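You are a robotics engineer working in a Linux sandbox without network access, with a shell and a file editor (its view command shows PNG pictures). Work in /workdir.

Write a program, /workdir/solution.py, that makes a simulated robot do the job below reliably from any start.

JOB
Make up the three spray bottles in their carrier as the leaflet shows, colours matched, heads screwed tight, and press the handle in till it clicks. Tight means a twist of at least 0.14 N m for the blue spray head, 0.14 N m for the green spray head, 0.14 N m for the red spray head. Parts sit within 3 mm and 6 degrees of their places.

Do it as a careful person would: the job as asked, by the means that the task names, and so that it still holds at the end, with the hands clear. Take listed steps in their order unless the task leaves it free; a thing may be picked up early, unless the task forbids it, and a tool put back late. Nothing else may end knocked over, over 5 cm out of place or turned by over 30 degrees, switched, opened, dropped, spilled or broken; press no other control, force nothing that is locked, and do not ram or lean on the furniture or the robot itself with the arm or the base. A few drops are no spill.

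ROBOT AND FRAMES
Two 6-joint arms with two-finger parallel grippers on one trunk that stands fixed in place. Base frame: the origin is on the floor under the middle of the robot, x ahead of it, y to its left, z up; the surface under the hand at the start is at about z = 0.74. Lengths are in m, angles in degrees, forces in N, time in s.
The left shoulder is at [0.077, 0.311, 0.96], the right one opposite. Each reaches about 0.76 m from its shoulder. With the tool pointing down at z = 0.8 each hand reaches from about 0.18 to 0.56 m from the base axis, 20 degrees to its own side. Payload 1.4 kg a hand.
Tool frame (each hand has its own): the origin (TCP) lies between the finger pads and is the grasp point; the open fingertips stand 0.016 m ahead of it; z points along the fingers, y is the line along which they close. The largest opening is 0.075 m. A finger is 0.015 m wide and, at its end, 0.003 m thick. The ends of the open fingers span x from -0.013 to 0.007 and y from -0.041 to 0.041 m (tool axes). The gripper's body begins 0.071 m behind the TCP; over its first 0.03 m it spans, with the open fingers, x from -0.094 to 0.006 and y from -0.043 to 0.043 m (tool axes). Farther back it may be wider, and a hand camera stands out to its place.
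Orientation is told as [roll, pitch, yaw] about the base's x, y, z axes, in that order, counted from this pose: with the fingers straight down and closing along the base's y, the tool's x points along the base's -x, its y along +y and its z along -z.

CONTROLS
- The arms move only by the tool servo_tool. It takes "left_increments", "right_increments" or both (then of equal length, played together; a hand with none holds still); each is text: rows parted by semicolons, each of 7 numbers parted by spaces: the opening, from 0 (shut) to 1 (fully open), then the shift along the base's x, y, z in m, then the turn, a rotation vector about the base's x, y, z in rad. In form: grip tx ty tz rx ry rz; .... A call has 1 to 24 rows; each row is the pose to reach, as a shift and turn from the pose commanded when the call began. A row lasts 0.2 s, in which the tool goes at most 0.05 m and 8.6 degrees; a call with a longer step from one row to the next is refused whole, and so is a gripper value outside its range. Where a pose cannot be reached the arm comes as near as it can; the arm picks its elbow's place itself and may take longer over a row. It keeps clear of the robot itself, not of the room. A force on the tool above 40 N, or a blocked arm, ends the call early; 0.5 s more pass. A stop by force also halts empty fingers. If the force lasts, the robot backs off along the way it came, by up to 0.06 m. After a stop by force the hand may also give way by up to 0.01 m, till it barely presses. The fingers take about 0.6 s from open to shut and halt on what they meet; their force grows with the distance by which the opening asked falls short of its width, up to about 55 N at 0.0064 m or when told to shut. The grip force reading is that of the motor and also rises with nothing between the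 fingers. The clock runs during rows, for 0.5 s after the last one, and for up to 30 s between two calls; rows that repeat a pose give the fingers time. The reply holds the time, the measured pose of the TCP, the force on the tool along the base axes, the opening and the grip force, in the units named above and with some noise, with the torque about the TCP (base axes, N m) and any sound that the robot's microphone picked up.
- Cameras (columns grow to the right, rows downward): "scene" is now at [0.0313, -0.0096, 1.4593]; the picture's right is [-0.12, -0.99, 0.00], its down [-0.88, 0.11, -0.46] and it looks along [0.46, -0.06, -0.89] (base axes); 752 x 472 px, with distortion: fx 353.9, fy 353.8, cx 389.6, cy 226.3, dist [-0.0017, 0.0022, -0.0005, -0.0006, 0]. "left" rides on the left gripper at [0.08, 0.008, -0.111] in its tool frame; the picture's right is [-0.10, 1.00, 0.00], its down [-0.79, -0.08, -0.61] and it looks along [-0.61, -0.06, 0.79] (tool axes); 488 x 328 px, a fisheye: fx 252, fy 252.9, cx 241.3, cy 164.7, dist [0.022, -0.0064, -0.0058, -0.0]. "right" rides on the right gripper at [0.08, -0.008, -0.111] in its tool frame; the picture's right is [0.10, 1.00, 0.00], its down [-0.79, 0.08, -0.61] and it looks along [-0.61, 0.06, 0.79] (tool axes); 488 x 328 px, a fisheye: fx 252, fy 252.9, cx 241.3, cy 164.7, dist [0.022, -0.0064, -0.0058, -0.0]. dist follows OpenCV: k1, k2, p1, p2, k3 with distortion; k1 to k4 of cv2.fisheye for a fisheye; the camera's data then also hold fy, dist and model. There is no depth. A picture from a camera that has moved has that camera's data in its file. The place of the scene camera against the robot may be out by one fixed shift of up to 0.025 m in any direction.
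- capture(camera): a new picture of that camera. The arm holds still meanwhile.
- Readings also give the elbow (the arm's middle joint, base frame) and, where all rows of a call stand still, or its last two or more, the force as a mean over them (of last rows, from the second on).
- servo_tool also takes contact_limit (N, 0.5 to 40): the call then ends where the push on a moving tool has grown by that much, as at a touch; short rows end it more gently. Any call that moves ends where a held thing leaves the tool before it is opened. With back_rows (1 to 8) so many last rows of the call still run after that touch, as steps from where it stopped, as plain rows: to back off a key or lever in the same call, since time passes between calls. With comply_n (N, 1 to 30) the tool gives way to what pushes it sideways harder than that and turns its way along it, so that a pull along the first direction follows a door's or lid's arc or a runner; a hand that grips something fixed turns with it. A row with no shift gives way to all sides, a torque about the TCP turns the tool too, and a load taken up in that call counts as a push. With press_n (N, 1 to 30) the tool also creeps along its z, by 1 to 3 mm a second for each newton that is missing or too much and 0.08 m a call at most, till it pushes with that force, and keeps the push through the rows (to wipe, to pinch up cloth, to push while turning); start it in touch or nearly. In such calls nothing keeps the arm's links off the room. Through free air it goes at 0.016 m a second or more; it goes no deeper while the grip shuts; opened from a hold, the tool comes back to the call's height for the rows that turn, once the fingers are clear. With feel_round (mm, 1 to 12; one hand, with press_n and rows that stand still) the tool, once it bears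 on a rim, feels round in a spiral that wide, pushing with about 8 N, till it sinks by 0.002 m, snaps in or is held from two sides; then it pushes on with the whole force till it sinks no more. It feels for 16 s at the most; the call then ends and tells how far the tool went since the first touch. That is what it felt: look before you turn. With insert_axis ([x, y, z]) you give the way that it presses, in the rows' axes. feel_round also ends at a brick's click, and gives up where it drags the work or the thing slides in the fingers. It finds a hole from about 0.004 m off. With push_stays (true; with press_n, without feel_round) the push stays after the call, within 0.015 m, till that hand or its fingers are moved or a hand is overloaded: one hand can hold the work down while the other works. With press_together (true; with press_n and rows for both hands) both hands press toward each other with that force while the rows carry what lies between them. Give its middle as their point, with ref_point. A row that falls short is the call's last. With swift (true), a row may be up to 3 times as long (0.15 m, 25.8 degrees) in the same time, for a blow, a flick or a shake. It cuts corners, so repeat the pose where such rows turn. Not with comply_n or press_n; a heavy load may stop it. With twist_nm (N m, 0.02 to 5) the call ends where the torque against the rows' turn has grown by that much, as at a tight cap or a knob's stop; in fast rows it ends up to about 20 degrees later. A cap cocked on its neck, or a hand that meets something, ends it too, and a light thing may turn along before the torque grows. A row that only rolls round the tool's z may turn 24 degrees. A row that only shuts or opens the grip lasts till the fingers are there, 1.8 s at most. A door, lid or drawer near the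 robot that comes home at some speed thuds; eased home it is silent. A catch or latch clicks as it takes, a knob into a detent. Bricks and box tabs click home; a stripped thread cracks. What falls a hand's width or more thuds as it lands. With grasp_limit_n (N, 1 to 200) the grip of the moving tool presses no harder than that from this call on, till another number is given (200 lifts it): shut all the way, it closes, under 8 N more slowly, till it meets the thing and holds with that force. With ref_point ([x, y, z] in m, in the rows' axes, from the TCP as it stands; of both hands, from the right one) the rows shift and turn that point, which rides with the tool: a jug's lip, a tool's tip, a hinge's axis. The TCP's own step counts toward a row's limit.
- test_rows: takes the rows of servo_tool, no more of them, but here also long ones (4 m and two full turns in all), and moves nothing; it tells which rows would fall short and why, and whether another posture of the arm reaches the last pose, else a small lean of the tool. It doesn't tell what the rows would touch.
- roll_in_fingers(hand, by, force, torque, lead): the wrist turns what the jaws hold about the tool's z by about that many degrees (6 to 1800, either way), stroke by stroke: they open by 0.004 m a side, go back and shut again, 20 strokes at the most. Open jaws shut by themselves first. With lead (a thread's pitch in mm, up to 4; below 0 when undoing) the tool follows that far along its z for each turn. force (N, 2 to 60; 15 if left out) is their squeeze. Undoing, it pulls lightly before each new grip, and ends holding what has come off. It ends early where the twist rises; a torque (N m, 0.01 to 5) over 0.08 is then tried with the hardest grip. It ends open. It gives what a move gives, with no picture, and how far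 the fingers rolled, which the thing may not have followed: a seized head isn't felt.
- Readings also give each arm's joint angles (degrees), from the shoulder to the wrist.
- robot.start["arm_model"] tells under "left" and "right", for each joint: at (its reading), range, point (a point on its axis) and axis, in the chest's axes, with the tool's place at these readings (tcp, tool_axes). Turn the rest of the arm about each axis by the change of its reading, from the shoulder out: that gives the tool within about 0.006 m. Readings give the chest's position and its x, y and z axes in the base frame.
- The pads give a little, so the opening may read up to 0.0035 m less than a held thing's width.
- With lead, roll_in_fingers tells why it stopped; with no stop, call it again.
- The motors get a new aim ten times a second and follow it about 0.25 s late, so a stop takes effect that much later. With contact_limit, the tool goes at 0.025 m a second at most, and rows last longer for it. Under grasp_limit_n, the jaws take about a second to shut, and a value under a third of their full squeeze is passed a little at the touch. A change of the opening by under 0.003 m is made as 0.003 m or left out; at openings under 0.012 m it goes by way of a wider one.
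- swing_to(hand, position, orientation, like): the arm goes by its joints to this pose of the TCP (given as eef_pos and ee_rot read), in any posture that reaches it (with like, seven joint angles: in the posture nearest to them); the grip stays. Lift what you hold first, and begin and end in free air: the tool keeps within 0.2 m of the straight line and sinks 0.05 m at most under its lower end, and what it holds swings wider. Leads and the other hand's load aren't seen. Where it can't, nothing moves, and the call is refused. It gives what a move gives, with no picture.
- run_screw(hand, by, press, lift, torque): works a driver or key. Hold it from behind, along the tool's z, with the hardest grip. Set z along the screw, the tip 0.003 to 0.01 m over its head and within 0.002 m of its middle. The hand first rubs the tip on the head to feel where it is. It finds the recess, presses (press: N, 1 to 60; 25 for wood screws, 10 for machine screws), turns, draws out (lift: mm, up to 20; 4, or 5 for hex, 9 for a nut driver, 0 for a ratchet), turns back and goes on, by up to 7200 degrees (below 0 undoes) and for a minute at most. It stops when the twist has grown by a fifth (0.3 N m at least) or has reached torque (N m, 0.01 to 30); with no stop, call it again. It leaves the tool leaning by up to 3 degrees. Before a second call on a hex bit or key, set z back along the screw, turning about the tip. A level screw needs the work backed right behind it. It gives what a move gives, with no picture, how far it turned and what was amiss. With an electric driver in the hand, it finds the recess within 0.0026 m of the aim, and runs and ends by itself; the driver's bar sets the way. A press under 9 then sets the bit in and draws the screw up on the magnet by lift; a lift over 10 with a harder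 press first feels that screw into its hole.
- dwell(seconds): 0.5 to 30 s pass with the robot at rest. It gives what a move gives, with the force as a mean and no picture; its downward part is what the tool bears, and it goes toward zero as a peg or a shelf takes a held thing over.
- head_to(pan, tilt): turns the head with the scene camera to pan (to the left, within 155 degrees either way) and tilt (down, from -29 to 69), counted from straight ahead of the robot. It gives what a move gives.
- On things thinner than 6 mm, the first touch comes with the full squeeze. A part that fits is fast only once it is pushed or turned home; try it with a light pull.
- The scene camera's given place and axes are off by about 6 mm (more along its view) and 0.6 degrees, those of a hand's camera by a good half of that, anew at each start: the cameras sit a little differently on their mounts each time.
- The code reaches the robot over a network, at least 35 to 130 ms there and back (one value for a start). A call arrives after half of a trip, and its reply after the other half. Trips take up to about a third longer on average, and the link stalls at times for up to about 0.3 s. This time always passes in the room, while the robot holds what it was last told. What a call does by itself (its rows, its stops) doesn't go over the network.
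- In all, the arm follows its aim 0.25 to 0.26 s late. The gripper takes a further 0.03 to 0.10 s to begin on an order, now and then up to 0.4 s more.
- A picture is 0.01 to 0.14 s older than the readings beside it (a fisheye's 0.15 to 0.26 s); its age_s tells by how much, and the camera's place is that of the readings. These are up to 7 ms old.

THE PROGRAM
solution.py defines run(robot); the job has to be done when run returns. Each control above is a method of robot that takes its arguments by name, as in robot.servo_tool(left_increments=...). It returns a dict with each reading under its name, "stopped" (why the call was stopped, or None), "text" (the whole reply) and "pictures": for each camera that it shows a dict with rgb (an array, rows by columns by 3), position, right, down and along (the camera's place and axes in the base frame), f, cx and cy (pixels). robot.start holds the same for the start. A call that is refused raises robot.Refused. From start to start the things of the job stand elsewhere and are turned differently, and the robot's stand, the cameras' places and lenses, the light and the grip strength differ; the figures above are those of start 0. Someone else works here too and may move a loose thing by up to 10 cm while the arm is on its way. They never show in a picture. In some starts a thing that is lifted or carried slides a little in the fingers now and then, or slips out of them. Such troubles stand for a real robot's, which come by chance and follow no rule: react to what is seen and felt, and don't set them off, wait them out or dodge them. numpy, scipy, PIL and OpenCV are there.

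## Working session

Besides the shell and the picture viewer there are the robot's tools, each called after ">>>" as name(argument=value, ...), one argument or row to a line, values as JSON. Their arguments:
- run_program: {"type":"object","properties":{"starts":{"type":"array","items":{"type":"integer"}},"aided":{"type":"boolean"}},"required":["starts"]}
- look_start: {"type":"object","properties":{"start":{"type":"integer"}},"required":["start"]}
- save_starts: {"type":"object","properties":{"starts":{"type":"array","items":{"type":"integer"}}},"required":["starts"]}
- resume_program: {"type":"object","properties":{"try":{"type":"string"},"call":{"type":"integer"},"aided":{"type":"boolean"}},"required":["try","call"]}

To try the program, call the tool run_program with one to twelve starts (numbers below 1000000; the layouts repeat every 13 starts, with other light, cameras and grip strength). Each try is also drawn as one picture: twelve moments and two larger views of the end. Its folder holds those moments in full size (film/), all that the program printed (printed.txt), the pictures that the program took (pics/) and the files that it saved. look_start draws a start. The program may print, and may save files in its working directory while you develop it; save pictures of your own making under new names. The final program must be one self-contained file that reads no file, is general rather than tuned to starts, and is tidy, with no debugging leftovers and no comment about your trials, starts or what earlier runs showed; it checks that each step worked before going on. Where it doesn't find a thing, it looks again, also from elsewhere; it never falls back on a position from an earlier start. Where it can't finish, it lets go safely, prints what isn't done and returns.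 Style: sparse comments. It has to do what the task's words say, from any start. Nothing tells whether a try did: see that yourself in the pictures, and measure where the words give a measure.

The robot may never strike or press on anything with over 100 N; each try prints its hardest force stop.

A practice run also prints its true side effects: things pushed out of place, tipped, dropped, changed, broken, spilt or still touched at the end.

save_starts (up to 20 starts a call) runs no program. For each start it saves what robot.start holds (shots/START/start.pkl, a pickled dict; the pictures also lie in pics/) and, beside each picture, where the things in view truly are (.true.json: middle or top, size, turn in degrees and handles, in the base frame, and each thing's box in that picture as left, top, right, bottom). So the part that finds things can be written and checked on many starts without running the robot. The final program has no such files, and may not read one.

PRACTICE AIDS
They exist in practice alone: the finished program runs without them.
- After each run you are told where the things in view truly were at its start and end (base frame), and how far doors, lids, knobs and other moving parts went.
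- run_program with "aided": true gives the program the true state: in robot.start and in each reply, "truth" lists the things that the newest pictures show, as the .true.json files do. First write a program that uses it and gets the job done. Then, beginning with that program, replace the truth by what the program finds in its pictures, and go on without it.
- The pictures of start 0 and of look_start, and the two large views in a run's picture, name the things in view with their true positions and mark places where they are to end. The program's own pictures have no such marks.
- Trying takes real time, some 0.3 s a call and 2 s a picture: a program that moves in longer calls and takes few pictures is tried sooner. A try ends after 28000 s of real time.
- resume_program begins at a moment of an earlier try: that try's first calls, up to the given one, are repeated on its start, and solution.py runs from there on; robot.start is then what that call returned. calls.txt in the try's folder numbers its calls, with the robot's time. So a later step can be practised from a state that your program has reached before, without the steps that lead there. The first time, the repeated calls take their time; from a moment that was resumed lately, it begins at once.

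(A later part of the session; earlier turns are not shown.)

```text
truly, at the start (base frame, m): bottle carrier middle [0.433, -0.149, 0.769], turned -13.0 degrees; blue spray bottle middle [0.595, 0.188, 0.815], turned -59.0 degrees; blue neck ring middle [0.592, 0.115, 0.754], turned -18.0 degrees; dip tube middle [0.513, 0.143, 0.822], turned -92.0 degrees; green spray bottle middle [0.431, 0.165, 0.815], turned -8.0 degrees; green neck ring middle [0.255, -0.023, 0.754], turned 68.0 degrees; dip tube middle [0.511, 0.083, 0.822], turned -92.0 degrees; red spray bottle middle [0.439, 0.02, 0.815], turned -173.0 degrees; red neck ring middle [0.364, 0.018, 0.754], turned 2.0 degrees; dip tube middle [0.508, 0.023, 0.822], turned -92.0 degrees; blue spray head middle [0.412, -0.513, 0.763], turned -104.0 degrees; green spray head middle [0.5, -0.475, 0.763], turned -172.0 degrees; red spray head middle [0.394, -0.393, 0.767], turned -89.0 degrees; carrying handle middle [0.489, -0.386, 0.864], turned -92.0 degrees; brown carton right bottom flap middle [0.284, 0.52, 0.744], turned to -0.0 degrees (shut 90.0, open 0.0); brown carton back bottom flap middle [0.28, 0.555, 0.751], turned to 0.0 degrees (shut 90.0, open 0.0)
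truly, at the end (base frame, m): bottle carrier middle [0.433, -0.149, 0.769], turned -13.0 degrees; blue spray bottle middle [0.447, -0.091, 0.82], turned -67.0 degrees; blue neck ring middle [0.448, -0.091, 0.864], turned 23.0 degrees; green spray bottle middle [0.378, -0.165, 0.82], turned 40.0 degrees; green neck ring middle [0.378, -0.164, 0.864], turned -177.0 degrees; red spray bottle middle [0.476, -0.188, 0.82], turned -35.0 degrees; red neck ring middle [0.477, -0.188, 0.864], turned -47.0 degrees; blue spray head middle [0.45, -0.081, 0.905], turned -103.0 degrees; green spray head middle [0.368, -0.168, 0.905], turned 16.0 degrees; red spray head middle [0.485, -0.195, 0.905], turned 138.0 degrees; carrying handle middle [0.433, -0.149, 0.87], turned 166.0 degrees; brown carton back bottom flap middle [0.28, 0.555, 0.751], turned to 0.0 degrees (shut 90.0, open 0.0); brown carton right bottom flap middle [0.284, 0.52, 0.744], turned to -0.0 degrees (shut 90.0, open 0.0); drying rack middle [0.343, -0.416, 0.759], turned -92.0 degrees; brown carton back wall middle [0.369, 0.555, 0.751], turned to 178.0 degrees (shut 90.0, open 0.0); brown carton right wall middle [0.369, 0.52, 0.744], turned to 2.0 degrees (shut 90.0, open 0.0)
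truly, parts that move: brown carton right bottom flap turns from 90 (shut) to 0 (open) degrees: -0 at the start, -0 to -0 on the way, -0 at the end; brown carton back bottom flap turns from 90 (shut) to 0 (open) degrees: 0 at the start, 0 to 0 on the way, 0 at the end; brown carton right wall turns from 90 (shut) to 0 (open) degrees: 2 at the start, 2 to 2 on the way, 2 at the end; brown carton back wall turns from 90 (shut) to 0 (open) degrees: 178 at the start, 178 to 178 on the way, 178 at the end
Trying again: DROP green ring at [33. -7. 87.].
Trying again: the blue head does not go in.
Trying again: the blue head does not go in.
Trying again: DROP handle at [ 45. -30.  91.].
Trying again: the right arm has no free way.
Done.
1083 calls, t 2180, real 3441, cpu 143

start 37: the program ran to its end; ended at 2098 s after 998 calls; force stops 0; side effects: none; picture: runs/037_start37/film.png
truly, at the start (base frame, m): bottle carrier middle [0.462, -0.06, 0.769], turned -90.0 degrees; blue spray bottle middle [0.392, 0.201, 0.815], turned -172.0 degrees; blue neck ring middle [0.332, 0.277, 0.754], turned 6.0 degrees; dip tube middle [0.572, 0.25, 0.822], turned -90.0 degrees; green spray bottle middle [0.477, 0.248, 0.815], turned -119.0 degrees; green neck ring middle [0.372, 0.072, 0.754], turned -89.0 degrees; dip tube middle [0.572, 0.19, 0.822], turned -90.0 degrees; red spray bottle middle [0.457, 0.11, 0.815], turned 0.0 degrees; red neck ring middle [0.539, 0.322, 0.754], turned 166.0 degrees; dip tube middle [0.572, 0.13, 0.822], turned -90.0 degrees; blue spray head middle [0.51, -0.437, 0.763], turned 140.0 degrees; green spray head middle [0.454, -0.199, 0.765], turned 71.0 degrees; red spray head middle [0.341, -0.337, 0.764], turned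 24.0 degrees; carrying handle middle [0.567, -0.28, 0.864], turned -90.0 degrees; brown carton right bottom flap middle [0.384, 0.62, 0.744], turned to -0.0 degrees (shut 90.0, open 0.0); brown carton back bottom flap middle [0.38, 0.655, 0.751], turned to 0.0 degrees (shut 90.0, open 0.0)
truly, at the end (base frame, m): bottle carrier middle [0.462, -0.06, 0.769], turned -90.0 degrees; blue spray bottle middle [0.52, -0.059, 0.82], turned 16.0 degrees; blue neck ring middle [0.52, -0.059, 0.864], turned -73.0 degrees; green spray bottle middle [0.432, -0.01, 0.82], turned 151.0 degrees; green neck ring middle [0.432, -0.01, 0.864], turned -132.0 degrees; red spray bottle middle [0.433, -0.109, 0.82], turned 114.0 degrees; red neck ring middle [0.433, -0.109, 0.864], turned -156.0 degrees; blue spray head middle [0.531, -0.059, 0.905], turned -178.0 degrees; green spray head middle [0.427, 0.0, 0.905], turned -59.0 degrees; red spray head middle [0.428, -0.119, 0.905], turned 62.0 degrees; carrying handle middle [0.462, -0.06, 0.87], turned -90.0 degrees; brown carton right bottom flap middle [0.384, 0.62, 0.744], turned to -0.0 degrees (shut 90.0, open 0.0); brown carton back bottom flap middle [0.38, 0.655, 0.751], turned to 0.0 degrees (shut 90.0, open 0.0); drying rack middle [0.422, -0.315, 0.759], turned -90.0 degrees; brown carton right wall middle [0.469, 0.62, 0.744], turned to 2.0 degrees (shut 90.0, open 0.0); brown carton back wall middle [0.469, 0.655, 0.751], turned to 178.0 degrees (shut 90.0, open 0.0)
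truly, parts that move: brown carton right bottom flap turns from 90 (shut) to 0 (open) degrees: -0 at the start, -0 to -0 on the way, -0 at the end; brown carton back bottom flap turns from 90 (shut) to 0 (open) degrees: 0 at the start, 0 to 0 on the way, 0 at the end; brown carton right wall turns from 90 (shut) to 0 (open) degrees: 2 at the start, 2 to 2 on the way, 2 at the end; brown carton back wall turns from 90 (shut) to 0 (open) degrees: 178 at the start, 178 to 178 on the way, 178 at the end
Trying again: the left arm stopped on its way: stopped in row 5 (left hand): the held thing left the tool; the commanded pose is now the measured one.
Trying again: DROP dip tube 3 at [54. 14. 93.].
Trying again: DROP blue head at [ 51. -41.  86.].
Done.
998 calls, t 2098, real 3010, cpu 106

start 38: the program ran to its end; ended at 2172 s after 1015 calls; force stops 0; side effects: none; picture: runs/037_start38/film.png
truly, at the start (base frame, m): bottle carrier middle [0.512, -0.11, 0.769], turned -90.0 degrees; blue spray bottle middle [0.507, 0.143, 0.815], turned 0.0 degrees; blue neck ring middle [0.421, 0.244, 0.754], turned -99.0 degrees; dip tube middle [0.622, 0.2, 0.822], turned -90.0 degrees; green spray bottle middle [0.492, 0.246, 0.815], turned -161.0 degrees; green neck ring middle [0.369, -0.11, 0.754], turned 179.0 degrees; dip tube middle [0.622, 0.14, 0.822], turned -90.0 degrees; red spray bottle middle [0.471, 0.047, 0.815], turned 87.0 degrees; red neck ring middle [0.582, 0.295, 0.751], turned 39.0 degrees; dip tube middle [0.622, 0.08, 0.822], turned -90.0 degrees; blue spray head middle [0.395, -0.438, 0.763], turned -124.0 degrees; green spray head middle [0.384, -0.325, 0.763], turned 93.0 degrees; red spray head middle [0.501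, -0.284, 0.771], turned 58.0 degrees; carrying handle middle [0.617, -0.33, 0.864], turned -90.0 degrees; brown carton right bottom flap middle [0.434, 0.57, 0.744], turned to -0.0 degrees (shut 90.0, open 0.0); brown carton back bottom flap middle [0.43, 0.605, 0.751], turned to 0.0 degrees (shut 90.0, open 0.0)
truly, at the end (base frame, m): bottle carrier middle [0.458, -0.09, 0.769], turned -107.0 degrees; blue spray bottle middle [0.513, -0.107, 0.82], turned -177.0 degrees; blue neck ring middle [0.514, -0.106, 0.864], turned 103.0 degrees; green spray bottle middle [0.444, -0.033, 0.82], turned 96.0 degrees; green neck ring middle [0.445, -0.033, 0.864], turned 174.0 degrees; red spray bottle middle [0.414, -0.128, 0.82], turned -180.0 degrees; red neck ring middle [0.414, -0.128, 0.864], turned 96.0 degrees; blue spray head middle [0.524, -0.11, 0.905], turned 163.0 degrees; green spray head middle [0.442, -0.022, 0.905], turned -78.0 degrees; red spray head middle [0.407, -0.136, 0.905], turned 44.0 degrees; carrying handle middle [0.458, -0.09, 0.87], turned -107.0 degrees; brown carton right bottom flap middle [0.434, 0.57, 0.744], turned to -0.0 degrees (shut 90.0, open 0.0); brown carton back bottom flap middle [0.43, 0.605, 0.751], turned to 0.0 degrees (shut 90.0, open 0.0); drying rack middle [0.472, -0.365, 0.759], turned -90.0 degrees
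truly, parts that move: brown carton right bottom flap turns from 90 (shut) to 0 (open) degrees: -0 at the start, -0 to -0 on the way, -0 at the end; brown carton back bottom flap turns from 90 (shut) to 0 (open) degrees: 0 at the start, 0 to 0 on the way, 0 at the end; brown carton right wall turns from 90 (shut) to 0 (open) degrees: 2 at the start, 2 to 2 on the way, 2 at the end
Trying again: the red ring has moved.
Trying again: DROP dip tube 1 at [60. -2. 97.].
Trying again: the dip tube 1 is out of reach.
Trying again: the right hand did not get hold of the dip tube 1.
Trying again: the right hand did not get hold of the dip tube 1.
Trying again: DROP blue head at [ 51. -25.  97.].
Done.
1015 calls, t 2172, real 3212, cpu 114
```

```bash
cd /workdir; ls; ls dev; wc -l dev/src/*; ls runs | tail -20
```

```text
dev
pics
runs
shots
solution.py
start0
v
build.sh
cal_004_start1.pkl
cal_004_start15.pkl
cal_004_start2.pkl
cal_004_start3.pkl
drops.py
dv.py
e1.py
e2.py
e3.py
e4.py
e5.py
ed.py
edit1.py
edit2.py
edit3.py
err.py
err_004_start1.pkl
err_004_start2.pkl
err_004_start3.pkl
ev.py
fr2.py
fric.py
fv.py
gn.py
kfit.py
kfit2.py
kid.py
kin0.py
l1.txt
l2.txt
lay.py
lint.py
lm.py
mk.sh
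ortho.py
p1.py
q1.py
q10.py
q11.py
q12.py
q2.py
q3.py
q4.py
q5.py
q6.py
q7.py
q8.py
q9.py
resume
resume.json
resume.pkl
rs.py
sfm.py
sfm_004_start1.pkl
sfm_004_start15.pkl
sfm_004_start2.pkl
sfm_004_start3.pkl
shapefit.py
shapefit2.py
sight_028_start2.pkl
sight_028_start5.pkl
sol.py
src
src_032
src_036
st.py
t1.py
t10.py
t11.py
t12.py
t13.py
t2.py
t3.py
t4.py
t5.py
t6.py
t7.py
t8.py
t9.py
util.py
why.py
why2.py
wrap.py
x1.py
x10.py
x11.py
x12.py
x13.py
x14.py
x15.py
x16.py
x17.py
x2.py
x3.py
x4.py
x5.py
x6.py
x7.py
x8.py
x9.py
x_base.py
   117 dev/src/10_geometry.py
   164 dev/src/20_shapes.py
   180 dev/src/30_arms.py
   408 dev/src/40_vision.py
   150 dev/src/50_planning.py
   296 dev/src/55_grasps.py
   225 dev/src/60_cell.py
   242 dev/src/70_survey.py
   199 dev/src/80_handling.py
   379 dev/src/90_job.py
  2360 total
035_start20
035_start22
035_start25
035_start4
035_start5
035_start7
035_start9
036_start9
037_start26
037_start27
037_start28
037_start29
037_start30
037_start31
037_start32
037_start33
037_start34
037_start36
037_start37
037_start38
```

```bash
cd /workdir/dev; cat src/70_survey.py
```

```text
# ---------------------------------------------------------------- finding things

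def marks(thing, count=10):
    """Some points spread over a thing."""
    skin = thing.shape.skin
    return apply(thing.pose, skin[np.linspace(0, len(skin) - 1, count).astype(int)] * .8 + thing.shape.centre * .2)


class Survey(Cell):
    """Finds the bench, the carrier and the parts, and keeps track of them."""

    def __init__(self, robot):
        super().__init__(robot)
        self.bench, self.carrier_moved = None, False
        self.carrier = Thing('carrier', 'carrier', CARRIER)
        self.bottles, self.heads, self.rings = (
            {colour: Thing(f'{word} {kind}', kind, build(colour), colour) for colour, word in COLOURS.items()}
            for kind, build in (('bottle', bottle_shape), ('head', head_shape), ('ring', ring_shape)))
        self.tubes = [Thing(f'dip tube {i + 1}', 'tube', TUBE, DARK) for i in range(3)]
        self.handle = Thing('handle', 'handle', HANDLE, DARK)
        self.feeder = Thing('label feeder', 'fixture', FEEDER)
        self.coloured = [*self.bottles.values(), *self.heads.values(), *self.rings.values()]
        self.fixtures = [Thing(name, 'fixture', Shape(*pieces, step=6)) for name, pieces in FIXTURES.items()]
        self.fixtures += [Thing(name, 'fixture', Shape((UNKNOWN, corners), step=500)) for name, corners in SURROUNDINGS.items()]
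        self.parts = [*self.coloured, *self.tubes, self.handle]
        self.things += [self.carrier, *self.parts, self.feeder, *self.fixtures]

    def on_bench(self, place):
        depth, across, _ = apply(inv(self.bench), place)[0]
        return -.36 < depth < .27 and -.62 < across < .6 and (depth < .075 or abs(across - .03) > .2)

    def first_look(self):
        for arm in self.arms:
            stop = self.follow(arm, np.array([arm.q, np.r_[arm.q[0], PARK[1:4], arm.q[4:]], PARK]), rest=0)
            if stop:
                raise Trouble(f'the {arm.side} arm could not draw back: {stop}')
        for pan, tilt in (HEAD_AIM, (0, 48), (-15, 56), (15, 56), (0, 64)):
            self.call('head_to', pan=pan, tilt=tilt)
            self.call('dwell', seconds=.5)
            self.scene_error = np.eye(4)
            view = self.snap()
            guess = detect_carrier(self.carrier, view, [])
            if guess and guess.score > .6:
                level = shift(*guess.pose[:3, 3]) @ rz(bearing(guess.pose[:3, 0]))
                pose = fit([Guess(self.carrier, level, spread(30, (.01, .01, 5)))], [view], [], .01)[0].pose
                self.scene_error = shift(z=BOARD_TOP - pose[2, 3])
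                self.carrier.pose, view.pose = self.scene_error @ pose, self.scene_error @ view.pose
                if self.find_bench(view):
                    return view
        raise Trouble('the carrier and its bench were not found')

    def find_bench(self, view):
        guess = detect_bench(view, self.carrier)
        self.set_bench(guess.pose)
        self.feeder.pose = self.bench @ FEEDER_PLACE
        feeder = fit([Guess(self.feeder, self.feeder.pose, spread((40, 40, 1), (.1, .1, 3)))], [view], self.known(), .08)[0]
        if feeder.score > .45:
            self.note(feeder)
        return guess.score > .5

    def set_bench(self, pose):
        self.bench = shift(*pose[:2, 3], BOARD_TOP) @ rz(bearing(pose[:3, 0]))
        for fixture in self.fixtures:
            fixture.pose = self.bench
        for thing, place in zip(self.tubes + [self.handle], TUBE_PLACES + [HANDLE_PLACE]):
            thing.pose = self.bench @ place

    def refine_bench(self, views):
        guess = Guess(Thing('bench', 'fixture', BENCH), self.bench, spread((8, 8, 1), (.1, .1, 1.5)))
        fit([guess], views, self.known(*self.fixtures), 0, (12, 9, 6, 4, 3, 2))
        if guess.borne_out:
            self.set_bench(guess.pose)

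    def calibrate_arms(self):
        """Learns how far the readings of each arm are off, from views of the carrier. Returns the views if they agree."""
        sightings, middle = [], self.carrier.pose[:3, 3] + [0, 0, .04]
        for arm in self.arms:
            q = viewpoints(arm, middle, (.22, .28, .36))
            q = q[self.gap_at(arm, q, FULL_OPENING, cap=.06) > .055]
            for goal in telling_views(arm, q, self.carrier.pose, 14):
                self.go(arm, goal, margins=(.05, .035))
                view = self.snap(arm)
                guess = detect_carrier(self.carrier, view, self.known())
                if guess and guess.score > .6:
                    sightings.append((arm, arm.readings + arm.play, view, guess))
            self.go(arm, PARK, rest=0, margins=(.05, .035))
        misses, self.carrier.pose = calibrate(sightings, self.carrier.pose)
        for arm, readings, view, _ in sightings:
            view.pose = arm.tool(readings + arm.sag(readings) + arm.errors[:6]) @ arm.mount
        agreed = [sum(miss < 6 for miss, seen in zip(misses, sightings) if seen[0] is arm) for arm in self.arms]
        return [view for _, _, view, _ in sightings] if min(agreed) >= 10 else []

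    def align_scene(self):
        view = self.snap()
        guess = detect_carrier(self.carrier, view, [])
        if not guess or guess.score < .6:
            return False
        frame = self.carrier.pose @ shift(z=.04)
        level = shift(*guess.pose[:3, 3]) @ rz(bearing(guess.pose[:3, 0]))
        pose = fit([Guess(self.carrier, level, spread(30, (.01, .01, 5)))], [view], [], .01)[0].pose
        change = self.carrier.pose @ inv(pose)
        if norm(apply(change, frame[:3, 3])[0] - frame[:3, 3]) > .03:
            return False
        self.scene_error, view.pose = change @ self.scene_error, change @ view.pose
        self.find_bench(view)
        self.scan(view)
        return True

    def outline(self, thing, view):
        return Outline(view, thing.shape, thing.pose, [(t.shape, t.pose) for t in self.known(thing)])

    def scan(self, view):
        """Follows the loose coloured parts in a view, and seeks the parts that are missing."""
        loose = [t for t in self.parts if t.seat is None and not self.holder(t)]
        for thing in loose:
            if thing.pose is not None and thing.colour in COLOURS:
                outline = self.outline(thing, view)
                if outline.share > .5 and outline.match(.006)[0] < .35:
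                    thing.lose()
        for thing in loose:
            if thing.pose is None:
                guesses = detect(thing, view, self.known(), self.on_bench)
                thing.pose = next((guess.pose for guess in guesses if self.plausible(guess)), None)

    def plausible(self, guess):
        solid = [t for t in self.resting(guess.thing, self.carrier, *self.carrier.load) if t.name not in (*FLOORS, 'rack')
                 and 'stand' not in t.name]
        return guess.score > .45 and guess.support > 15 and clearance(moved(guess.pose, skin_balls(guess.thing)), solid) > -.009

    def prepare(self):
        for _ in range(3):
            self.scan(self.first_look())
            views = self.calibrate_arms()
            if views and self.align_scene():
                return self.refine_bench(views[::2])
            for thing in self.things[1:]:
                thing.pose = None
        raise Trouble('the arms could not be calibrated')

    def refresh(self):
        """Draws the arms back and follows up on whatever has been moved."""
        self.park(*self.arms)
        view = self.snap()
        self.check_carrier(view)
        self.scan(view)
        if self.carrier_moved:
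            self.measure_carrier()

    def check_carrier(self, view):
        outline = self.outline(self.carrier, view)
        if outline.share > .1 and outline.match(.008)[0] < .55 * outline.trust:
            self.track_carrier(view)

    def track_carrier(self, view):
        carrier, found = self.carrier, []
        middle = carrier.centre
        for yaw in range(-60, 61, 10):
            pose = carrier.pose @ rz(yaw)
            riders = [(t.shape, pose @ inv(carrier.pose) @ t.pose) for t in carrier.load]
            score, offset = Outline(view, CARRIER, pose, riders).match(.12)
            found.append((score, shift(*(on_level(view, view.pixels(middle[None])[0] + offset, middle[2]) - middle)) @ pose))
        old, guesses = carrier.pose, []
        for _, pose in sorted(found, key=lambda item: -item[0])[:4]:
            carrier.move(pose)
            guesses += fit([Guess(carrier, pose, spread((20, 20, 1), (.1, .1, 8)))], [view], self.known(), .012, (7, 5, 4, 3, 2, 2))
        best = max(guesses, key=lambda guess: guess.score)
        carrier.move(best.pose if best.score > .45 else old)
        self.carrier_moved |= norm(twist_of(inv(old) @ carrier.pose) / spread(8, 8)) > 1

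    def measure_carrier(self):
        guess = Guess(self.carrier, self.carrier.pose, spread((10, 10, 2), (.3, .3, 8)))
        fit([guess], self.close_views(self.carrier), self.known(), .012, (9, 7, 5, 4, 3, 2, 2))
        if not guess.borne_out:
            raise Trouble('the carrier is not where it was')
        self.note(guess)
        self.carrier_moved = False

    def views_of(self, points, skipped):
        arm, views = min(self.arms, key=lambda arm: norm(points.mean(0) - arm.base) + bool(arm.held)), []
        self.park(self.other(arm))
        for _ in range(2):
            views += filter(None, [self.look(arm, points, views, skipped)])
        return views

    def close_views(self, thing, *also):
        """Two views of a thing, and of what else is to show with it."""
        views = self.views_of(np.vstack([marks(thing), *(marks(other, 5) for other in also)]), [thing, *also])
        if not views:
            raise Trouble(f'the {thing.name} cannot be seen')
        return views

    def resting_guess(self, thing, pose):
        sigma = RESTS[thing.kind][1] if thing.kind in RESTS else spread((8, 8, 1), (.1, .1, 2))
        return Guess(thing, pose, sigma, shift(*apply(pose, thing.shape.centre)[0]))

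    def sight(self, thing, views, place, *poses):
        """The best guess at a loose part near a place in close views, if there is a good one."""
        def near(spot):
            return norm((spot - place)[:2]) < .15 and self.on_bench(spot)

        poses += tuple(guess.pose for guess in detect(thing, views[0], self.known(), near))
        guesses = [fit([self.resting_guess(thing, pose)], views, self.known(), .015, (7, 5, 4, 3, 2, 2))[0] for pose in poses]
        score = max((guess.score for guess in guesses), default=0)
        if score < .6 and len(views) == 2:
            guesses += [guess for guess in detect_leaning(thing, views, self.known(), near) if guess.score > max(.58, score + .08)]
        best = max(filter(self.plausible, guesses), key=lambda guess: guess.score, default=None)
        return right_way_round(best, views, self.known()) if best and thing.kind == 'bottle' and lean(best.pose) > 30 else best

    def search(self, thing):
        """Looks for a part with the hands' cameras: where it was last, where a patch like it shows, and all over the bench."""
        view, last = self.snap(), self.carrier.centre if thing.last_place is None else thing.last_place
        spots = [on_level(view, pixel, BOARD_TOP + .02) for pixel, _ in patches(thing, view, self.known(), self.on_bench)]
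        spread_out = apply(self.bench, box((-.15, .05), (-.42, -.2, 0, .2, .42), (.02,)))
        tried = []
        for group in ([np.r_[last[:2], BOARD_TOP + .03]], spots, spread_out):
            for place in sorted(group, key=lambda spot: norm(spot - last)):
                if all(norm(place - earlier) > .06 for earlier in tried):
                    tried.append(place)
                    views = self.views_of(place + box((-.05, .05), (-.05, .05), (0,)), [])
                    guess = views and self.sight(thing, views, place, *thing.rested[-1:])
                    if guess:
                        return self.note(guess)
        raise NoWay(f'the {thing.name} was not found')

    def locate(self, thing):
        """Measures a resting part and its neighbours in two close views, which it returns."""
        if thing.pose is None:
            self.search(thing)
        views = self.close_views(thing)
        guess = self.sight(thing, views, thing.centre, thing.pose)
        if not guess:
            thing.lose()
            raise Trouble(f'the {thing.name} is not where it was')
        self.note(guess)
        for other in self.resting(thing):
            if other in (*self.parts, self.feeder) and other.seat is None and norm(other.centre - thing.centre) < .2:
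                guess = fit([self.resting_guess(other, other.pose)], views, self.known(), .012)[0]
                if guess.score > .55 and guess.support > 60:
                    self.note(guess)
        return views
```

```bash
cd /workdir/dev; cat src/40_vision.py
```

```text
# ---------------------------------------------------------------- vision

LIGHT, YELLOW = 3, 4
CHANNELS = np.array([[1, -.5, -.5], [-.5, 1, -.5], [-.5, -.5, 1], [.3, .4, .3], [.7, .3, -1]], np.float32)
HAND_VIEW_NOISE, OTHER_VIEW_NOISE, SCENE_VIEW_NOISE = spread(.5, .12), spread(1.8, .25), spread(2.5, .3)


def contrast(inside, outside):
    """The channel that tells two shades apart, and its sign (0 if it may go either way)."""
    if inside in COLOURS or outside in COLOURS:
        return (inside, 1) if inside in COLOURS else (outside, -1)
    if min(inside, outside) <= GREY:
        return LIGHT, -1 if inside < outside else 1
    if BEIGE in (inside, outside):
        return YELLOW, 1 if inside == BEIGE else -1
    return LIGHT, 0


CONTRAST = np.array([[contrast(a, b) for b in range(8)] for a in range(8)])


class View:
    """A picture, the pose of its camera, and what of the robot stands in it."""

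    def __init__(self, picture, pose, noise, balls):
        self.picture, self.pose, self.noise = picture, pose, noise
        self.rgb = np.ascontiguousarray(picture['rgb'])
        self.height, self.width = self.rgb.shape[:2]
        self.focal = np.array([picture['f'], picture.get('fy', picture['f'])])
        self.middle = np.array([picture['cx'], picture['cy']])
        self.fisheye = picture.get('model') == 'fisheye'
        self.dist = np.array(picture.get('dist', np.zeros(5)), float)
        self.level = max(40.0, np.percentile(self.rgb[::8, ::8, 1], 80))
        self.soft = self.soft_masks()
        self.robot = np.full((self.height, self.width), 9, np.float32)
        local = apply(inv(pose), balls[:, :3])
        depth = norm(local)
        pixels = self.project(local)
        for i in np.argsort(-depth):
            if local[i, 2] > balls[i, 3] * .8 and depth[i] > .045 and abs(pixels[i]).max() < 3000:
                radius = self.focal[0] * (balls[i, 3] + .002) / (depth[i] if self.fisheye else local[i, 2])
                cv2.circle(self.robot, tuple(map(int, pixels[i].round())), int(radius * 1.1 + 1), float(depth[i]), -1)

    def soft_masks(self):
        """Per channel, a picture in which a clear step of that channel is one of 100."""
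        image = cv2.GaussianBlur(self.rgb.astype(np.float32), (0, 0), .6)
        bright = image[::6, ::6].reshape(-1, 3)
        bright = bright[(bright.min(1) > .6 * bright.max(1)) & (bright[:, 1] > .6 * self.level)]
        if len(bright) > 50:
            image *= (np.median(bright / bright[:, 1:2], 0) / [1.04, 1, .93]) ** -.7
        r, g, b = cv2.split(image + .06 * self.level)
        masks = [np.clip(((r - g - abs(g - b)) / r - .17) / .17, 0, 1), np.clip(((g - np.maximum(r, b)) / g - .08) / .13, 0, 1),
                 np.clip(((b - np.maximum(r, g)) / b - .11) / .15, 0, 1), np.log((r + g + b) / 3 / self.level) / .35,
                 np.clip((r - b) / r, -.05, .32) / .1]
        return (np.stack(masks) * 100).astype(np.int16)

    def project(self, local):
        k = self.dist
        if self.fisheye:
            radius = np.hypot(local[:, 0], local[:, 1]) + 1e-12
            angle = np.arctan2(radius, local[:, 2])
            s = np.minimum(angle, 1.3) ** 2
            flat = local[:, :2] * (angle * (1 + s * (k[0] + s * (k[1] + s * (k[2] + s * k[3])))) / radius)[:, None]
        else:
            flat = local[:, :2] / np.maximum(local[:, 2:], 1e-3)
            s = np.minimum((flat * flat).sum(1), 3)[:, None]
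            flat = flat * (1 + s * (k[0] + s * (k[1] + s * k[4])) + 2 * (flat @ k[[3, 2]])[:, None]) + s * k[[3, 2]]
        return flat * self.focal + self.middle

    def pixels(self, points):
        return self.project(apply(inv(self.pose), points))

    def ray(self, pixel):
        flat = (pixel - self.middle) / self.focal
        for _ in range(4):
            angle = norm(flat) + 1e-12
            local = np.r_[flat * math.sin(angle) / angle, math.cos(angle)] if self.fisheye else np.r_[flat, 1]
            flat = flat + (pixel - self.project(local[None])[0]) / self.focal
        return self.pose[:3, :3] @ unit(local)

    def shows(self, pixels, depth, border=3):
        inside = ((pixels > border) & (pixels < [self.width - border - 1, self.height - border - 1])).all(1)
        u, v = np.where(inside[:, None], pixels, 0).round().astype(int).T
        return inside & (self.robot[v, u] > depth + .004)


def first_hits(eye, rays, scene):
    """Where each ray first meets one of the (shape, pose) pairs, and the shade there."""
    reach, shade = np.full(len(rays), np.inf), np.full(len(rays), UNKNOWN)
    ways = unit(rays)
    for shape, pose in scene:
        to_centre = pose[:3, :3] @ shape.centre + pose[:3, 3] - eye
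        near = np.flatnonzero(to_centre @ to_centre - np.maximum(ways @ to_centre, 0) ** 2 < shape.radius ** 2)
        if len(near):
            hit, tone = shape.cast((eye - pose[:3, 3]) @ pose[:3, :3], rays[near] @ pose[:3, :3])
            shade[near] = np.where(hit < reach[near], tone, shade[near])
            reach[near] = np.minimum(hit, reach[near])
    return reach, shade


class Outline:
    """Samples along the edges that a posed shape should show in a view."""

    def __init__(self, view, shape, pose, others, camera=None):
        camera = view.pose if camera is None else camera
        eye = camera[:3, 3]
        sight = shape.points - (eye - pose[:3, 3]) @ pose[:3, :3]
        on = np.flatnonzero((shape.face_a * sight).sum(1) * (shape.face_b * sight).sum(1) < 0)
        out = np.cross(shape.along[on], unit(sight[on]))
        length = norm(out)
        out = unit(out) * np.sign((out * (shape.face_a[on] + shape.face_b[on])).sum(1))[:, None] @ pose[:3, :3].T
        points, shade = apply(pose, shape.points[on]), shape.edge_shades[on]
        depth = norm(points - eye)
        rays = points + out * .0008 - eye
        reach, behind = first_hits(eye, rays, [(shape, pose)])
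        own = np.flatnonzero(((reach - 1) * depth > -.002) & (behind != shade))
        points, out, shade, depth, length = points[own], out[own], shade[own], depth[own], length[own]
        other_reach, other = first_hits(eye, rays[own], others)
        behind = np.where(other_reach < reach[own], other, behind[own])
        to_camera = inv(camera)
        pixels = view.project(apply(to_camera, points))
        step = (view.project(apply(to_camera, points + out * MM)) - pixels) / MM
        scale = norm(step) + 1e-9
        weight = np.minimum(length * scale / 2, 1.5) * np.where(shade == WHITE, .5, 1)
        leeway = np.where((other <= BLUE) | (other == WHITE), .0025, .008)
        seen = view.shows(pixels, depth) & ((1 - other_reach) * depth < leeway) & (behind != shade)
        self.total = weight.sum() + 1e-9
        self.points, self.out, self.pixels, self.scale = points[seen], out[seen], pixels[seen], scale[seen]
        self.normal, self.weight = step[seen] / self.scale[:, None], weight[seen]
        self.channel, self.sign = CONTRAST[shade[seen], behind[seen]].T
        self.view, self.share = view, self.weight.sum() / self.total
        self.trust = self.share / (.25 + .75 * self.share)

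    def match(self, radius=0.0):
        """How well the edges stand in the picture (0 to 1) at the best pixel shift within radius (m)."""
        if len(self.weight) < 6:
            return 0.0, np.zeros(2)
        view, scale = self.view, np.median(self.scale)
        pitch = max(1.0, radius * scale / 11)
        span = np.arange(-int(radius * scale / pitch), int(radius * scale / pitch) + 1) * pitch
        shifts = np.stack(np.meshgrid(span, span), -1).reshape(-1, 2).round()
        shifts = shifts[norm(shifts) <= radius * scale + 1]
        some = slice(None, None, 1 + len(self.weight) // 90 if radius else 1)
        gap = self.normal[some] * max(1.5, .0015 * scale, pitch * .8)
        offsets = (shifts @ [1, view.width]).astype(int)[:, None] + self.channel[some] * view.width * view.height
        inner, outer = (view.soft.take(((self.pixels[some] + side * gap).round() @ [1, view.width]).astype(int) + offsets,
                                       mode='clip') for side in (-1, 1))
        step = np.where(self.sign[some] == 0, 2 * abs(inner - outer), self.sign[some] * (inner - outer))
        scores = np.clip(step / 100, -.5, 1) @ self.weight[some] / self.weight[some].sum()
        best = np.argmax(scores - .02 * norm(shifts) / (radius * scale + 1))
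        return scores[best] * self.trust, shifts[best]

    def search(self, window, offset):
        """Distance (px) along each normal to the edge in the picture, and how clear that edge is (0 to 1)."""
        span = np.arange(-window - 1, window + 1.01, .5)
        where = ((self.pixels + offset)[:, None] + self.normal[:, None] * span[:, None]).astype(np.float32)
        colours = cv2.remap(self.view.rgb, where, None, cv2.INTER_LINEAR, borderMode=cv2.BORDER_REPLICATE)
        profile = (colours @ CHANNELS[self.channel][:, :, None])[..., 0]
        drop = profile[:, :-2] - profile[:, 2:]
        drop = np.where(self.sign[:, None] == 0, abs(drop), drop * self.sign[:, None]) / self.view.level
        rows = np.arange(len(drop))
        peak = 1 + (drop[:, 1:-1] * (1 - .5 * (span[2:-2] / window) ** 2)).argmax(1)
        height = drop[rows, peak]
        around = np.clip(peak[:, None] + np.arange(-3, 4), 0, drop.shape[1] - 1)
        mass = np.maximum(drop[rows[:, None], around] - .5 * height[:, None], 0) + 1e-9
        distance = (span[1:-1][around] * mass).sum(1) / mass.sum(1)
        return distance + self.normal @ offset, np.clip((height - .012) / .06, 0, 1)


class Guess:
    """A pose with its uncertainty, stated in the axes of an anchor frame."""

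    def __init__(self, thing, pose, sigma, anchor=None):
        self.thing, self.start, self.sigma = thing, pose, sigma
        self.anchor = shift(*pose[:3, 3]) if anchor is None else anchor
        self.pose, self.covariance = pose, np.diag(sigma ** 2)
        self.score = self.agreement = self.support = 0.0

    @property
    def borne_out(self):
        """Whether what shows of the thing, be it little, stands in the pictures."""
        return self.agreement > .3 and self.support > 12


def lever(outline, frame):
    out = outline.out @ frame[:3, :3]
    return np.c_[out, np.cross(apply(inv(frame), outline.points), out)] * outline.scale[:, None]


def fit(guesses, views, things, radius=0.0, windows=(5, 4, 3, 2.5, 2, 2), wanted=None):
    """Moves the guesses till their outlines lie on the edges in the views; radius (m) is for a first coarse shift."""
    fixed = [(t.shape, t.pose) for t in things if t.pose is not None and all(t is not g.thing for g in guesses)]
    sigma = np.concatenate([g.sigma for g in guesses] + [np.r_[view.noise, .25] for view in views])
    state = np.zeros(len(sigma))
    pairs = [(i, j) for i, j in product(range(len(guesses)), range(len(views)))
             if wanted is None or wanted(guesses[i].thing, views[j])]

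    def outlines():
        for i, j in pairs:
            first = 6 * len(guesses) + 7 * j
            camera = views[j].pose @ pose_of(state[first:first + 6])
            others = fixed + [(g.thing.shape, g.pose) for g in guesses if g is not guesses[i]]
            outline = Outline(views[j], guesses[i].thing.shape, guesses[i].pose, others, camera)
            if len(outline.weight) > 5:
                yield guesses[i], outline, camera, np.r_[6 * i:6 * i + 6, first:first + 7]

    normal = np.diag(sigma ** -2.0)
    for count, window in enumerate(windows):
        blocks = []
        for guess, outline, camera, index in outlines():
            offset = outline.match(radius)[1] if radius and not count else np.zeros(2)
            distance, clear = outline.search(window, offset)
            frame = guess.pose @ inv(guess.start) @ guess.anchor
            jacobian = np.c_[lever(outline, frame), -lever(outline, camera), np.ones(len(clear))]
            blocks.append((index, jacobian, distance - state[index[-1]], clear * outline.weight, offset.any()))
        step = np.zeros(len(sigma))
        for rounds, tolerance in enumerate((window, window / 2.5, window / 4)):
            normal, gradient = np.diag(sigma ** -2.0), -state / sigma ** 2
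            for index, jacobian, distance, weight, shifted in blocks:
                miss = (distance - jacobian @ step[index]) * (rounds > 0 or not shifted)
                weighted = jacobian.T * (weight / (1 + (miss / tolerance) ** 2) ** 2 / (.35 * window) ** 2)
                normal[np.ix_(index, index)] += weighted @ jacobian
                gradient[index] += weighted @ distance
            step = np.linalg.solve(normal, gradient)
        state += step
        for i, guess in enumerate(guesses):
            guess.pose = guess.anchor @ pose_of(state[6 * i:6 * i + 6]) @ inv(guess.anchor) @ guess.start
    covariance = np.linalg.inv(normal)
    for i, guess in enumerate(guesses):
        guess.covariance = covariance[6 * i:6 * i + 6, 6 * i:6 * i + 6]
        guess.score = guess.agreement = guess.support = 0.0
    for guess, outline, _, _ in outlines():
        score, weight = outline.match()[0], outline.weight.sum()
        guess.support += weight
        guess.score += (score - guess.score) * weight / guess.support
        guess.agreement += (score / outline.trust - guess.agreement) * weight / guess.support
    return guesses


def blobs(view, colour, known=()):
    """Middle, radius and area (px) of each patch of a colour, and of what is left of it beside the known things."""
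    if colour == DARK:
        mask = (view.soft[LIGHT] < -160) & (view.soft[:LIGHT].max(0) < 60) & (view.soft[YELLOW] < 150) & (view.robot > 8)
    else:
        mask = view.soft[colour] > 50
    mask = cv2.morphologyEx(mask.astype(np.uint8), cv2.MORPH_CLOSE, np.ones((3, 3), np.uint8))
    rest, found = mask.copy(), {}
    for thing in known:
        if colour in thing.shape.shades and (apply(inv(view.pose), thing.centre)[0, 2] > thing.shape.radius):
            hull = cv2.convexHull(view.pixels(apply(thing.pose, thing.shape.points)).round().astype(np.int32))
            cv2.polylines(cv2.fillConvexPoly(rest, hull, 0), [hull], True, 0, 5)
    for picture in (mask, rest)[colour == DARK:]:
        _, _, stats, middles = cv2.connectedComponentsWithStats(picture)
        found.update({tuple(stat): (middle, max(stat[2:4]) / 2, stat[4]) for stat, middle in zip(stats[1:], middles[1:])})
    return [blob for blob in found.values() if blob[2] >= 10]


def on_level(view, pixel, height):
    ray, eye = view.ray(pixel), view.pose[:3, 3]
    return eye + ray * (height - eye[2]) / min(ray[2], -.02)


YAWS, FINE_YAWS = rz(np.arange(0, 360, 15)), rz(np.arange(0, 360, 5))
# For each kind: resting poses over the board, and the leeway in them.
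RESTS = {'ring': ([np.eye(4)], spread((20, 20, 3), (9, 9, 1))),
         'bottle': ([np.eye(4), *(shift(z=.022) @ YAWS @ ry(90))], spread((20, 20, 4), (1.5, 1.5, 10))),
         'head': ([*(shift(z=.008) @ YAWS), *(shift(z=.019) @ YAWS @ rx(97)), *(shift(z=.019) @ YAWS @ rx(-97))],
                  spread((20, 20, 5), (8, 8, 12))),
         'tube': (shift(z=.002) @ FINE_YAWS @ ry(86), spread((20, 20, 6), (5, 5, 8))),
         'handle': (shift(z=.006) @ FINE_YAWS @ rx(89), spread((20, 20, 6), (5, 5, 8)))}
# For each kind: the height of the middle of its coloured or dark patch, and that patch's radius.
PATCHES = {'ring': (.0055, .02), 'bottle': (.048, .036), 'head': (.036, .036), 'tube': (.124, .013), 'handle': (.143, .09)}


def patches(thing, view, others, allowed):
    """The pixel of each patch that may be a part, and how far off its middle that may be."""
    eye, wanted = view.pose[:3, 3], PATCHES[thing.kind][1]
    for pixel, size, area in blobs(view, thing.colour, others):
        place = on_level(view, pixel, BOARD_TOP + .02)
        metres = norm(place - eye) / view.focal[0]
        if allowed(place) and 6e-5 < area * metres ** 2 < .02 and (thing.colour != DARK or .35 < size * metres / wanted < 2):
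            yield pixel, .012 + abs(size * metres - wanted)


def detect(thing, view, things, allowed):
    """Guesses, best first, of where a loose part rests on the board in a view."""
    rests, sigma = RESTS[thing.kind]
    others, found = [t for t in things if t is not thing], []
    scene = [(t.shape, t.pose) for t in others]
    for (pixel, radius), rest in product(patches(thing, view, others, allowed), rests):
        spot = (rest @ shift(z=PATCHES[thing.kind][0]))[:3, 3]
        pose = shift(*(on_level(view, pixel, BOARD_TOP + spot[2]) - spot)) @ rest
        score, offset = Outline(view, thing.shape, pose, scene).match(radius)
        place = on_level(view, pixel + offset, BOARD_TOP + spot[2])
        if score > .15 and allowed(place):
            found.append((score, shift(*(place - spot)) @ rest, shift(*place)))
    found.sort(key=lambda item: -item[0])
    guesses = [fit([Guess(thing, pose, sigma, anchor)], [view], things)[0] for _, pose, anchor in found[:3]]
    return sorted(guesses, key=lambda guess: -guess.score)


def detect_leaning(thing, views, things, allowed):
    """Guesses of a part that may rest on or against anything, from where the rays to its patch meet in two views."""
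    others, rng, meetings, guesses = [t for t in things if t is not thing], np.random.default_rng(0), [], []
    scene, (height, radius) = [(t.shape, t.pose) for t in others], PATCHES[thing.kind]
    eyes = np.array([view.pose[:3, 3] for view in views])
    sights = [[(view.ray(pixel), size / view.focal[0]) for pixel, size, _ in blobs(view, thing.colour, others)] for view in views]
    for pair in product(*sights):
        rays, sizes = map(np.array, zip(*pair))
        depths = np.linalg.lstsq(rays.T * [1, -1], eyes[1] - eyes[0], rcond=None)[0]
        ends = eyes + rays * depths[:, None]
        gap, misfit = norm(ends[0] - ends[1]), abs(sizes * depths / radius - 1).max()
        if gap < .007 + radius / 4 and misfit < .8 and -.02 < ends[0, 2] - BOARD_TOP < .2 and allowed(ends[0]):
            meetings.append((gap / radius + misfit, shift(*ends.mean(0))))
    for _, place in sorted(meetings, key=lambda meeting: meeting[0])[:3]:
        turns = Rotation.from_quat(rng.normal(size=(700, 4))).as_rotvec()
        poses = np.array([place @ pose_of(np.r_[0, 0, 0, vector]) for vector in turns])
        for scatter in (12, 6, 3, 0):
            tried = poses @ shift(z=-height)
            tried = tried[apply(tried, thing.shape.skin)[..., 2].min(1) > BOARD_TOP - .025]
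            scores = [sum(Outline(view, thing.shape, pose, scene).match(min(.02, radius / 2))[0] for view in views) for pose in tried]
            best = tried[np.argsort(scores)[::-1][:6]]
            nudges = [pose_of(np.r_[0, 0, 0, rng.normal(size=3) * scatter * DEG * (i > 1)]) @ rz(180 * i) for i in range(18)]
            poses = (best[:, None] @ shift(z=height) @ np.array(nudges)).reshape(-1, 4, 4)
        guesses += [fit([Guess(thing, pose, spread(15, 8), place)], views, things, .015, (7, 5, 4, 3, 2, 2))[0] for pose in best[:4]]
    return guesses


def right_way_round(guess, views, things):
    """Of a guess at a bottle and the same one end for end, the one whose faint white ends show better."""
    def ends_shown(guess):
        shown = total = 1e-9
        for view in views:
            outline = Outline(view, guess.thing.shape, guess.pose, [(t.shape, t.pose) for t in things if t is not guess.thing])
            weight = outline.weight * (abs(apply(inv(guess.pose), outline.points)[:, 2] - .0513) > .0435)
            if weight.any():
                distance, clear = outline.search(3, np.zeros(2))
                shown += weight @ (np.minimum(1, 3 * clear) * np.exp(-(distance / 1.3) ** 2))
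                total += weight.sum()
        return shown / (total + 1)

    twin = Guess(guess.thing, guess.pose @ shift(z=.1026) @ rx(180), spread(4, 4), guess.pose @ shift(z=.0513))
    return max(guess, fit([twin], views, things, .008)[0], key=ends_shown)


def detect_carrier(carrier, view, things):
    """The carrier, found by its three coloured rims."""
    eye, top = view.pose[:3, 3], BOARD_TOP + .04
    rims = []
    for colour in COLOURS:
        places = [(on_level(view, pixel, top), size) for pixel, size, _ in blobs(view, colour)]
        rims.append([place[:2] for place, size in places if .016 < size * norm(place - eye) / view.focal[0] < .07])
    model = np.array([complex(*WELLS[colour][:2, 3]) for colour in COLOURS])
    found = []
    for a, b in ((0, 1), (1, 2), (2, 0)):
        for first, second in product(rims[a], rims[b]):
            turned = complex(*(second - first)) / (model[b] - model[a])
            if abs(abs(turned) - 1) < .3:
                middle = complex(*(first + second)) / 2 - turned * (model[a] + model[b]) / 2
                scaled = eye + (np.array([middle.real, middle.imag, top]) - eye) / abs(turned) ** .5
                pose = shift(*scaled) @ rz(np.angle(turned, deg=True)) @ shift(z=-.04)
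                found.append((Outline(view, CARRIER, pose, []).match(.012)[0], pose))
    found.sort(key=lambda item: -item[0])
    guesses = [fit([Guess(carrier, pose, spread(30, (5, 5, 10)), pose)], [view], things, .012, (9, 7, 5, 4, 3, 2, 2))[0]
               for _, pose in found[:2]]
    return max(guesses, key=lambda guess: guess.score, default=None)


def detect_bench(view, carrier):
    """The bench's frame, found by the outlines of its board and stands."""
    bench, found = Thing('bench', 'fixture', BENCH), []
    for yaw in range(-60, 61, 3):
        pose = shift(*carrier.pose[:2, 3], BOARD_TOP) @ rz(yaw) @ shift(.11)
        score, offset = Outline(view, BENCH, pose, [(CARRIER, carrier.pose)]).match(.11)
        middle = pose[:3, 3]
        found.append((score, shift(*(on_level(view, view.pixels(middle[None])[0] + offset, BOARD_TOP) - middle)) @ pose))
    found.sort(key=lambda item: -item[0])
    guesses = [fit([Guess(bench, pose, spread((30, 30, 2), (.3, .3, 5)))], [view], [carrier], 0, (12, 10, 8, 6, 4, 3, 2))[0]
               for _, pose in found[:5]]
    return max(guesses, key=lambda guess: guess.score)


def calibrate(sightings, carrier_pose):
    """Fits the arms' errors and the carrier's pose to (arm, readings, view, guess) sightings of the carrier."""
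    arms = list({arm: None for arm, *_ in sightings})
    data = [(arm, readings + arm.sag(readings), inv(view.pose) @ guess.pose,
             np.linalg.cholesky(np.linalg.inv(guess.covariance + np.diag(spread(.3, .08) ** 2))).T)
            for arm, readings, view, guess in sightings]

    def adopt(x):
        for i, arm in enumerate(arms):
            arm.errors = x[3 + 15 * i:18 + 15 * i] * Arm.ERRORS
        return carrier_pose @ shift(*x[:2] * .02) @ rz(x[2] * 2)

    def misses(x):
        pose = adopt(x)
        return np.array([root @ twist_of(inv(arm.tool(q + arm.errors[:6]) @ arm.mount @ seen) @ pose)
                         for arm, q, seen, root in data])

    x = np.zeros(3 + 15 * len(arms))
    for tolerance in (300, 60, 20, 8, 5, 5):
        miss = misses(x)
        weight = (1 / np.hypot(1, norm(miss) / tolerance)).repeat(6)
        jacobian = np.array([(misses(x + step) - miss).ravel() * 1e3 * weight for step in np.eye(len(x)) * 1e-3])
        x -= np.linalg.solve(jacobian @ jacobian.T + np.eye(len(x)), jacobian @ (miss.ravel() * weight) + x)
    return norm(misses(x)), adopt(x)
```

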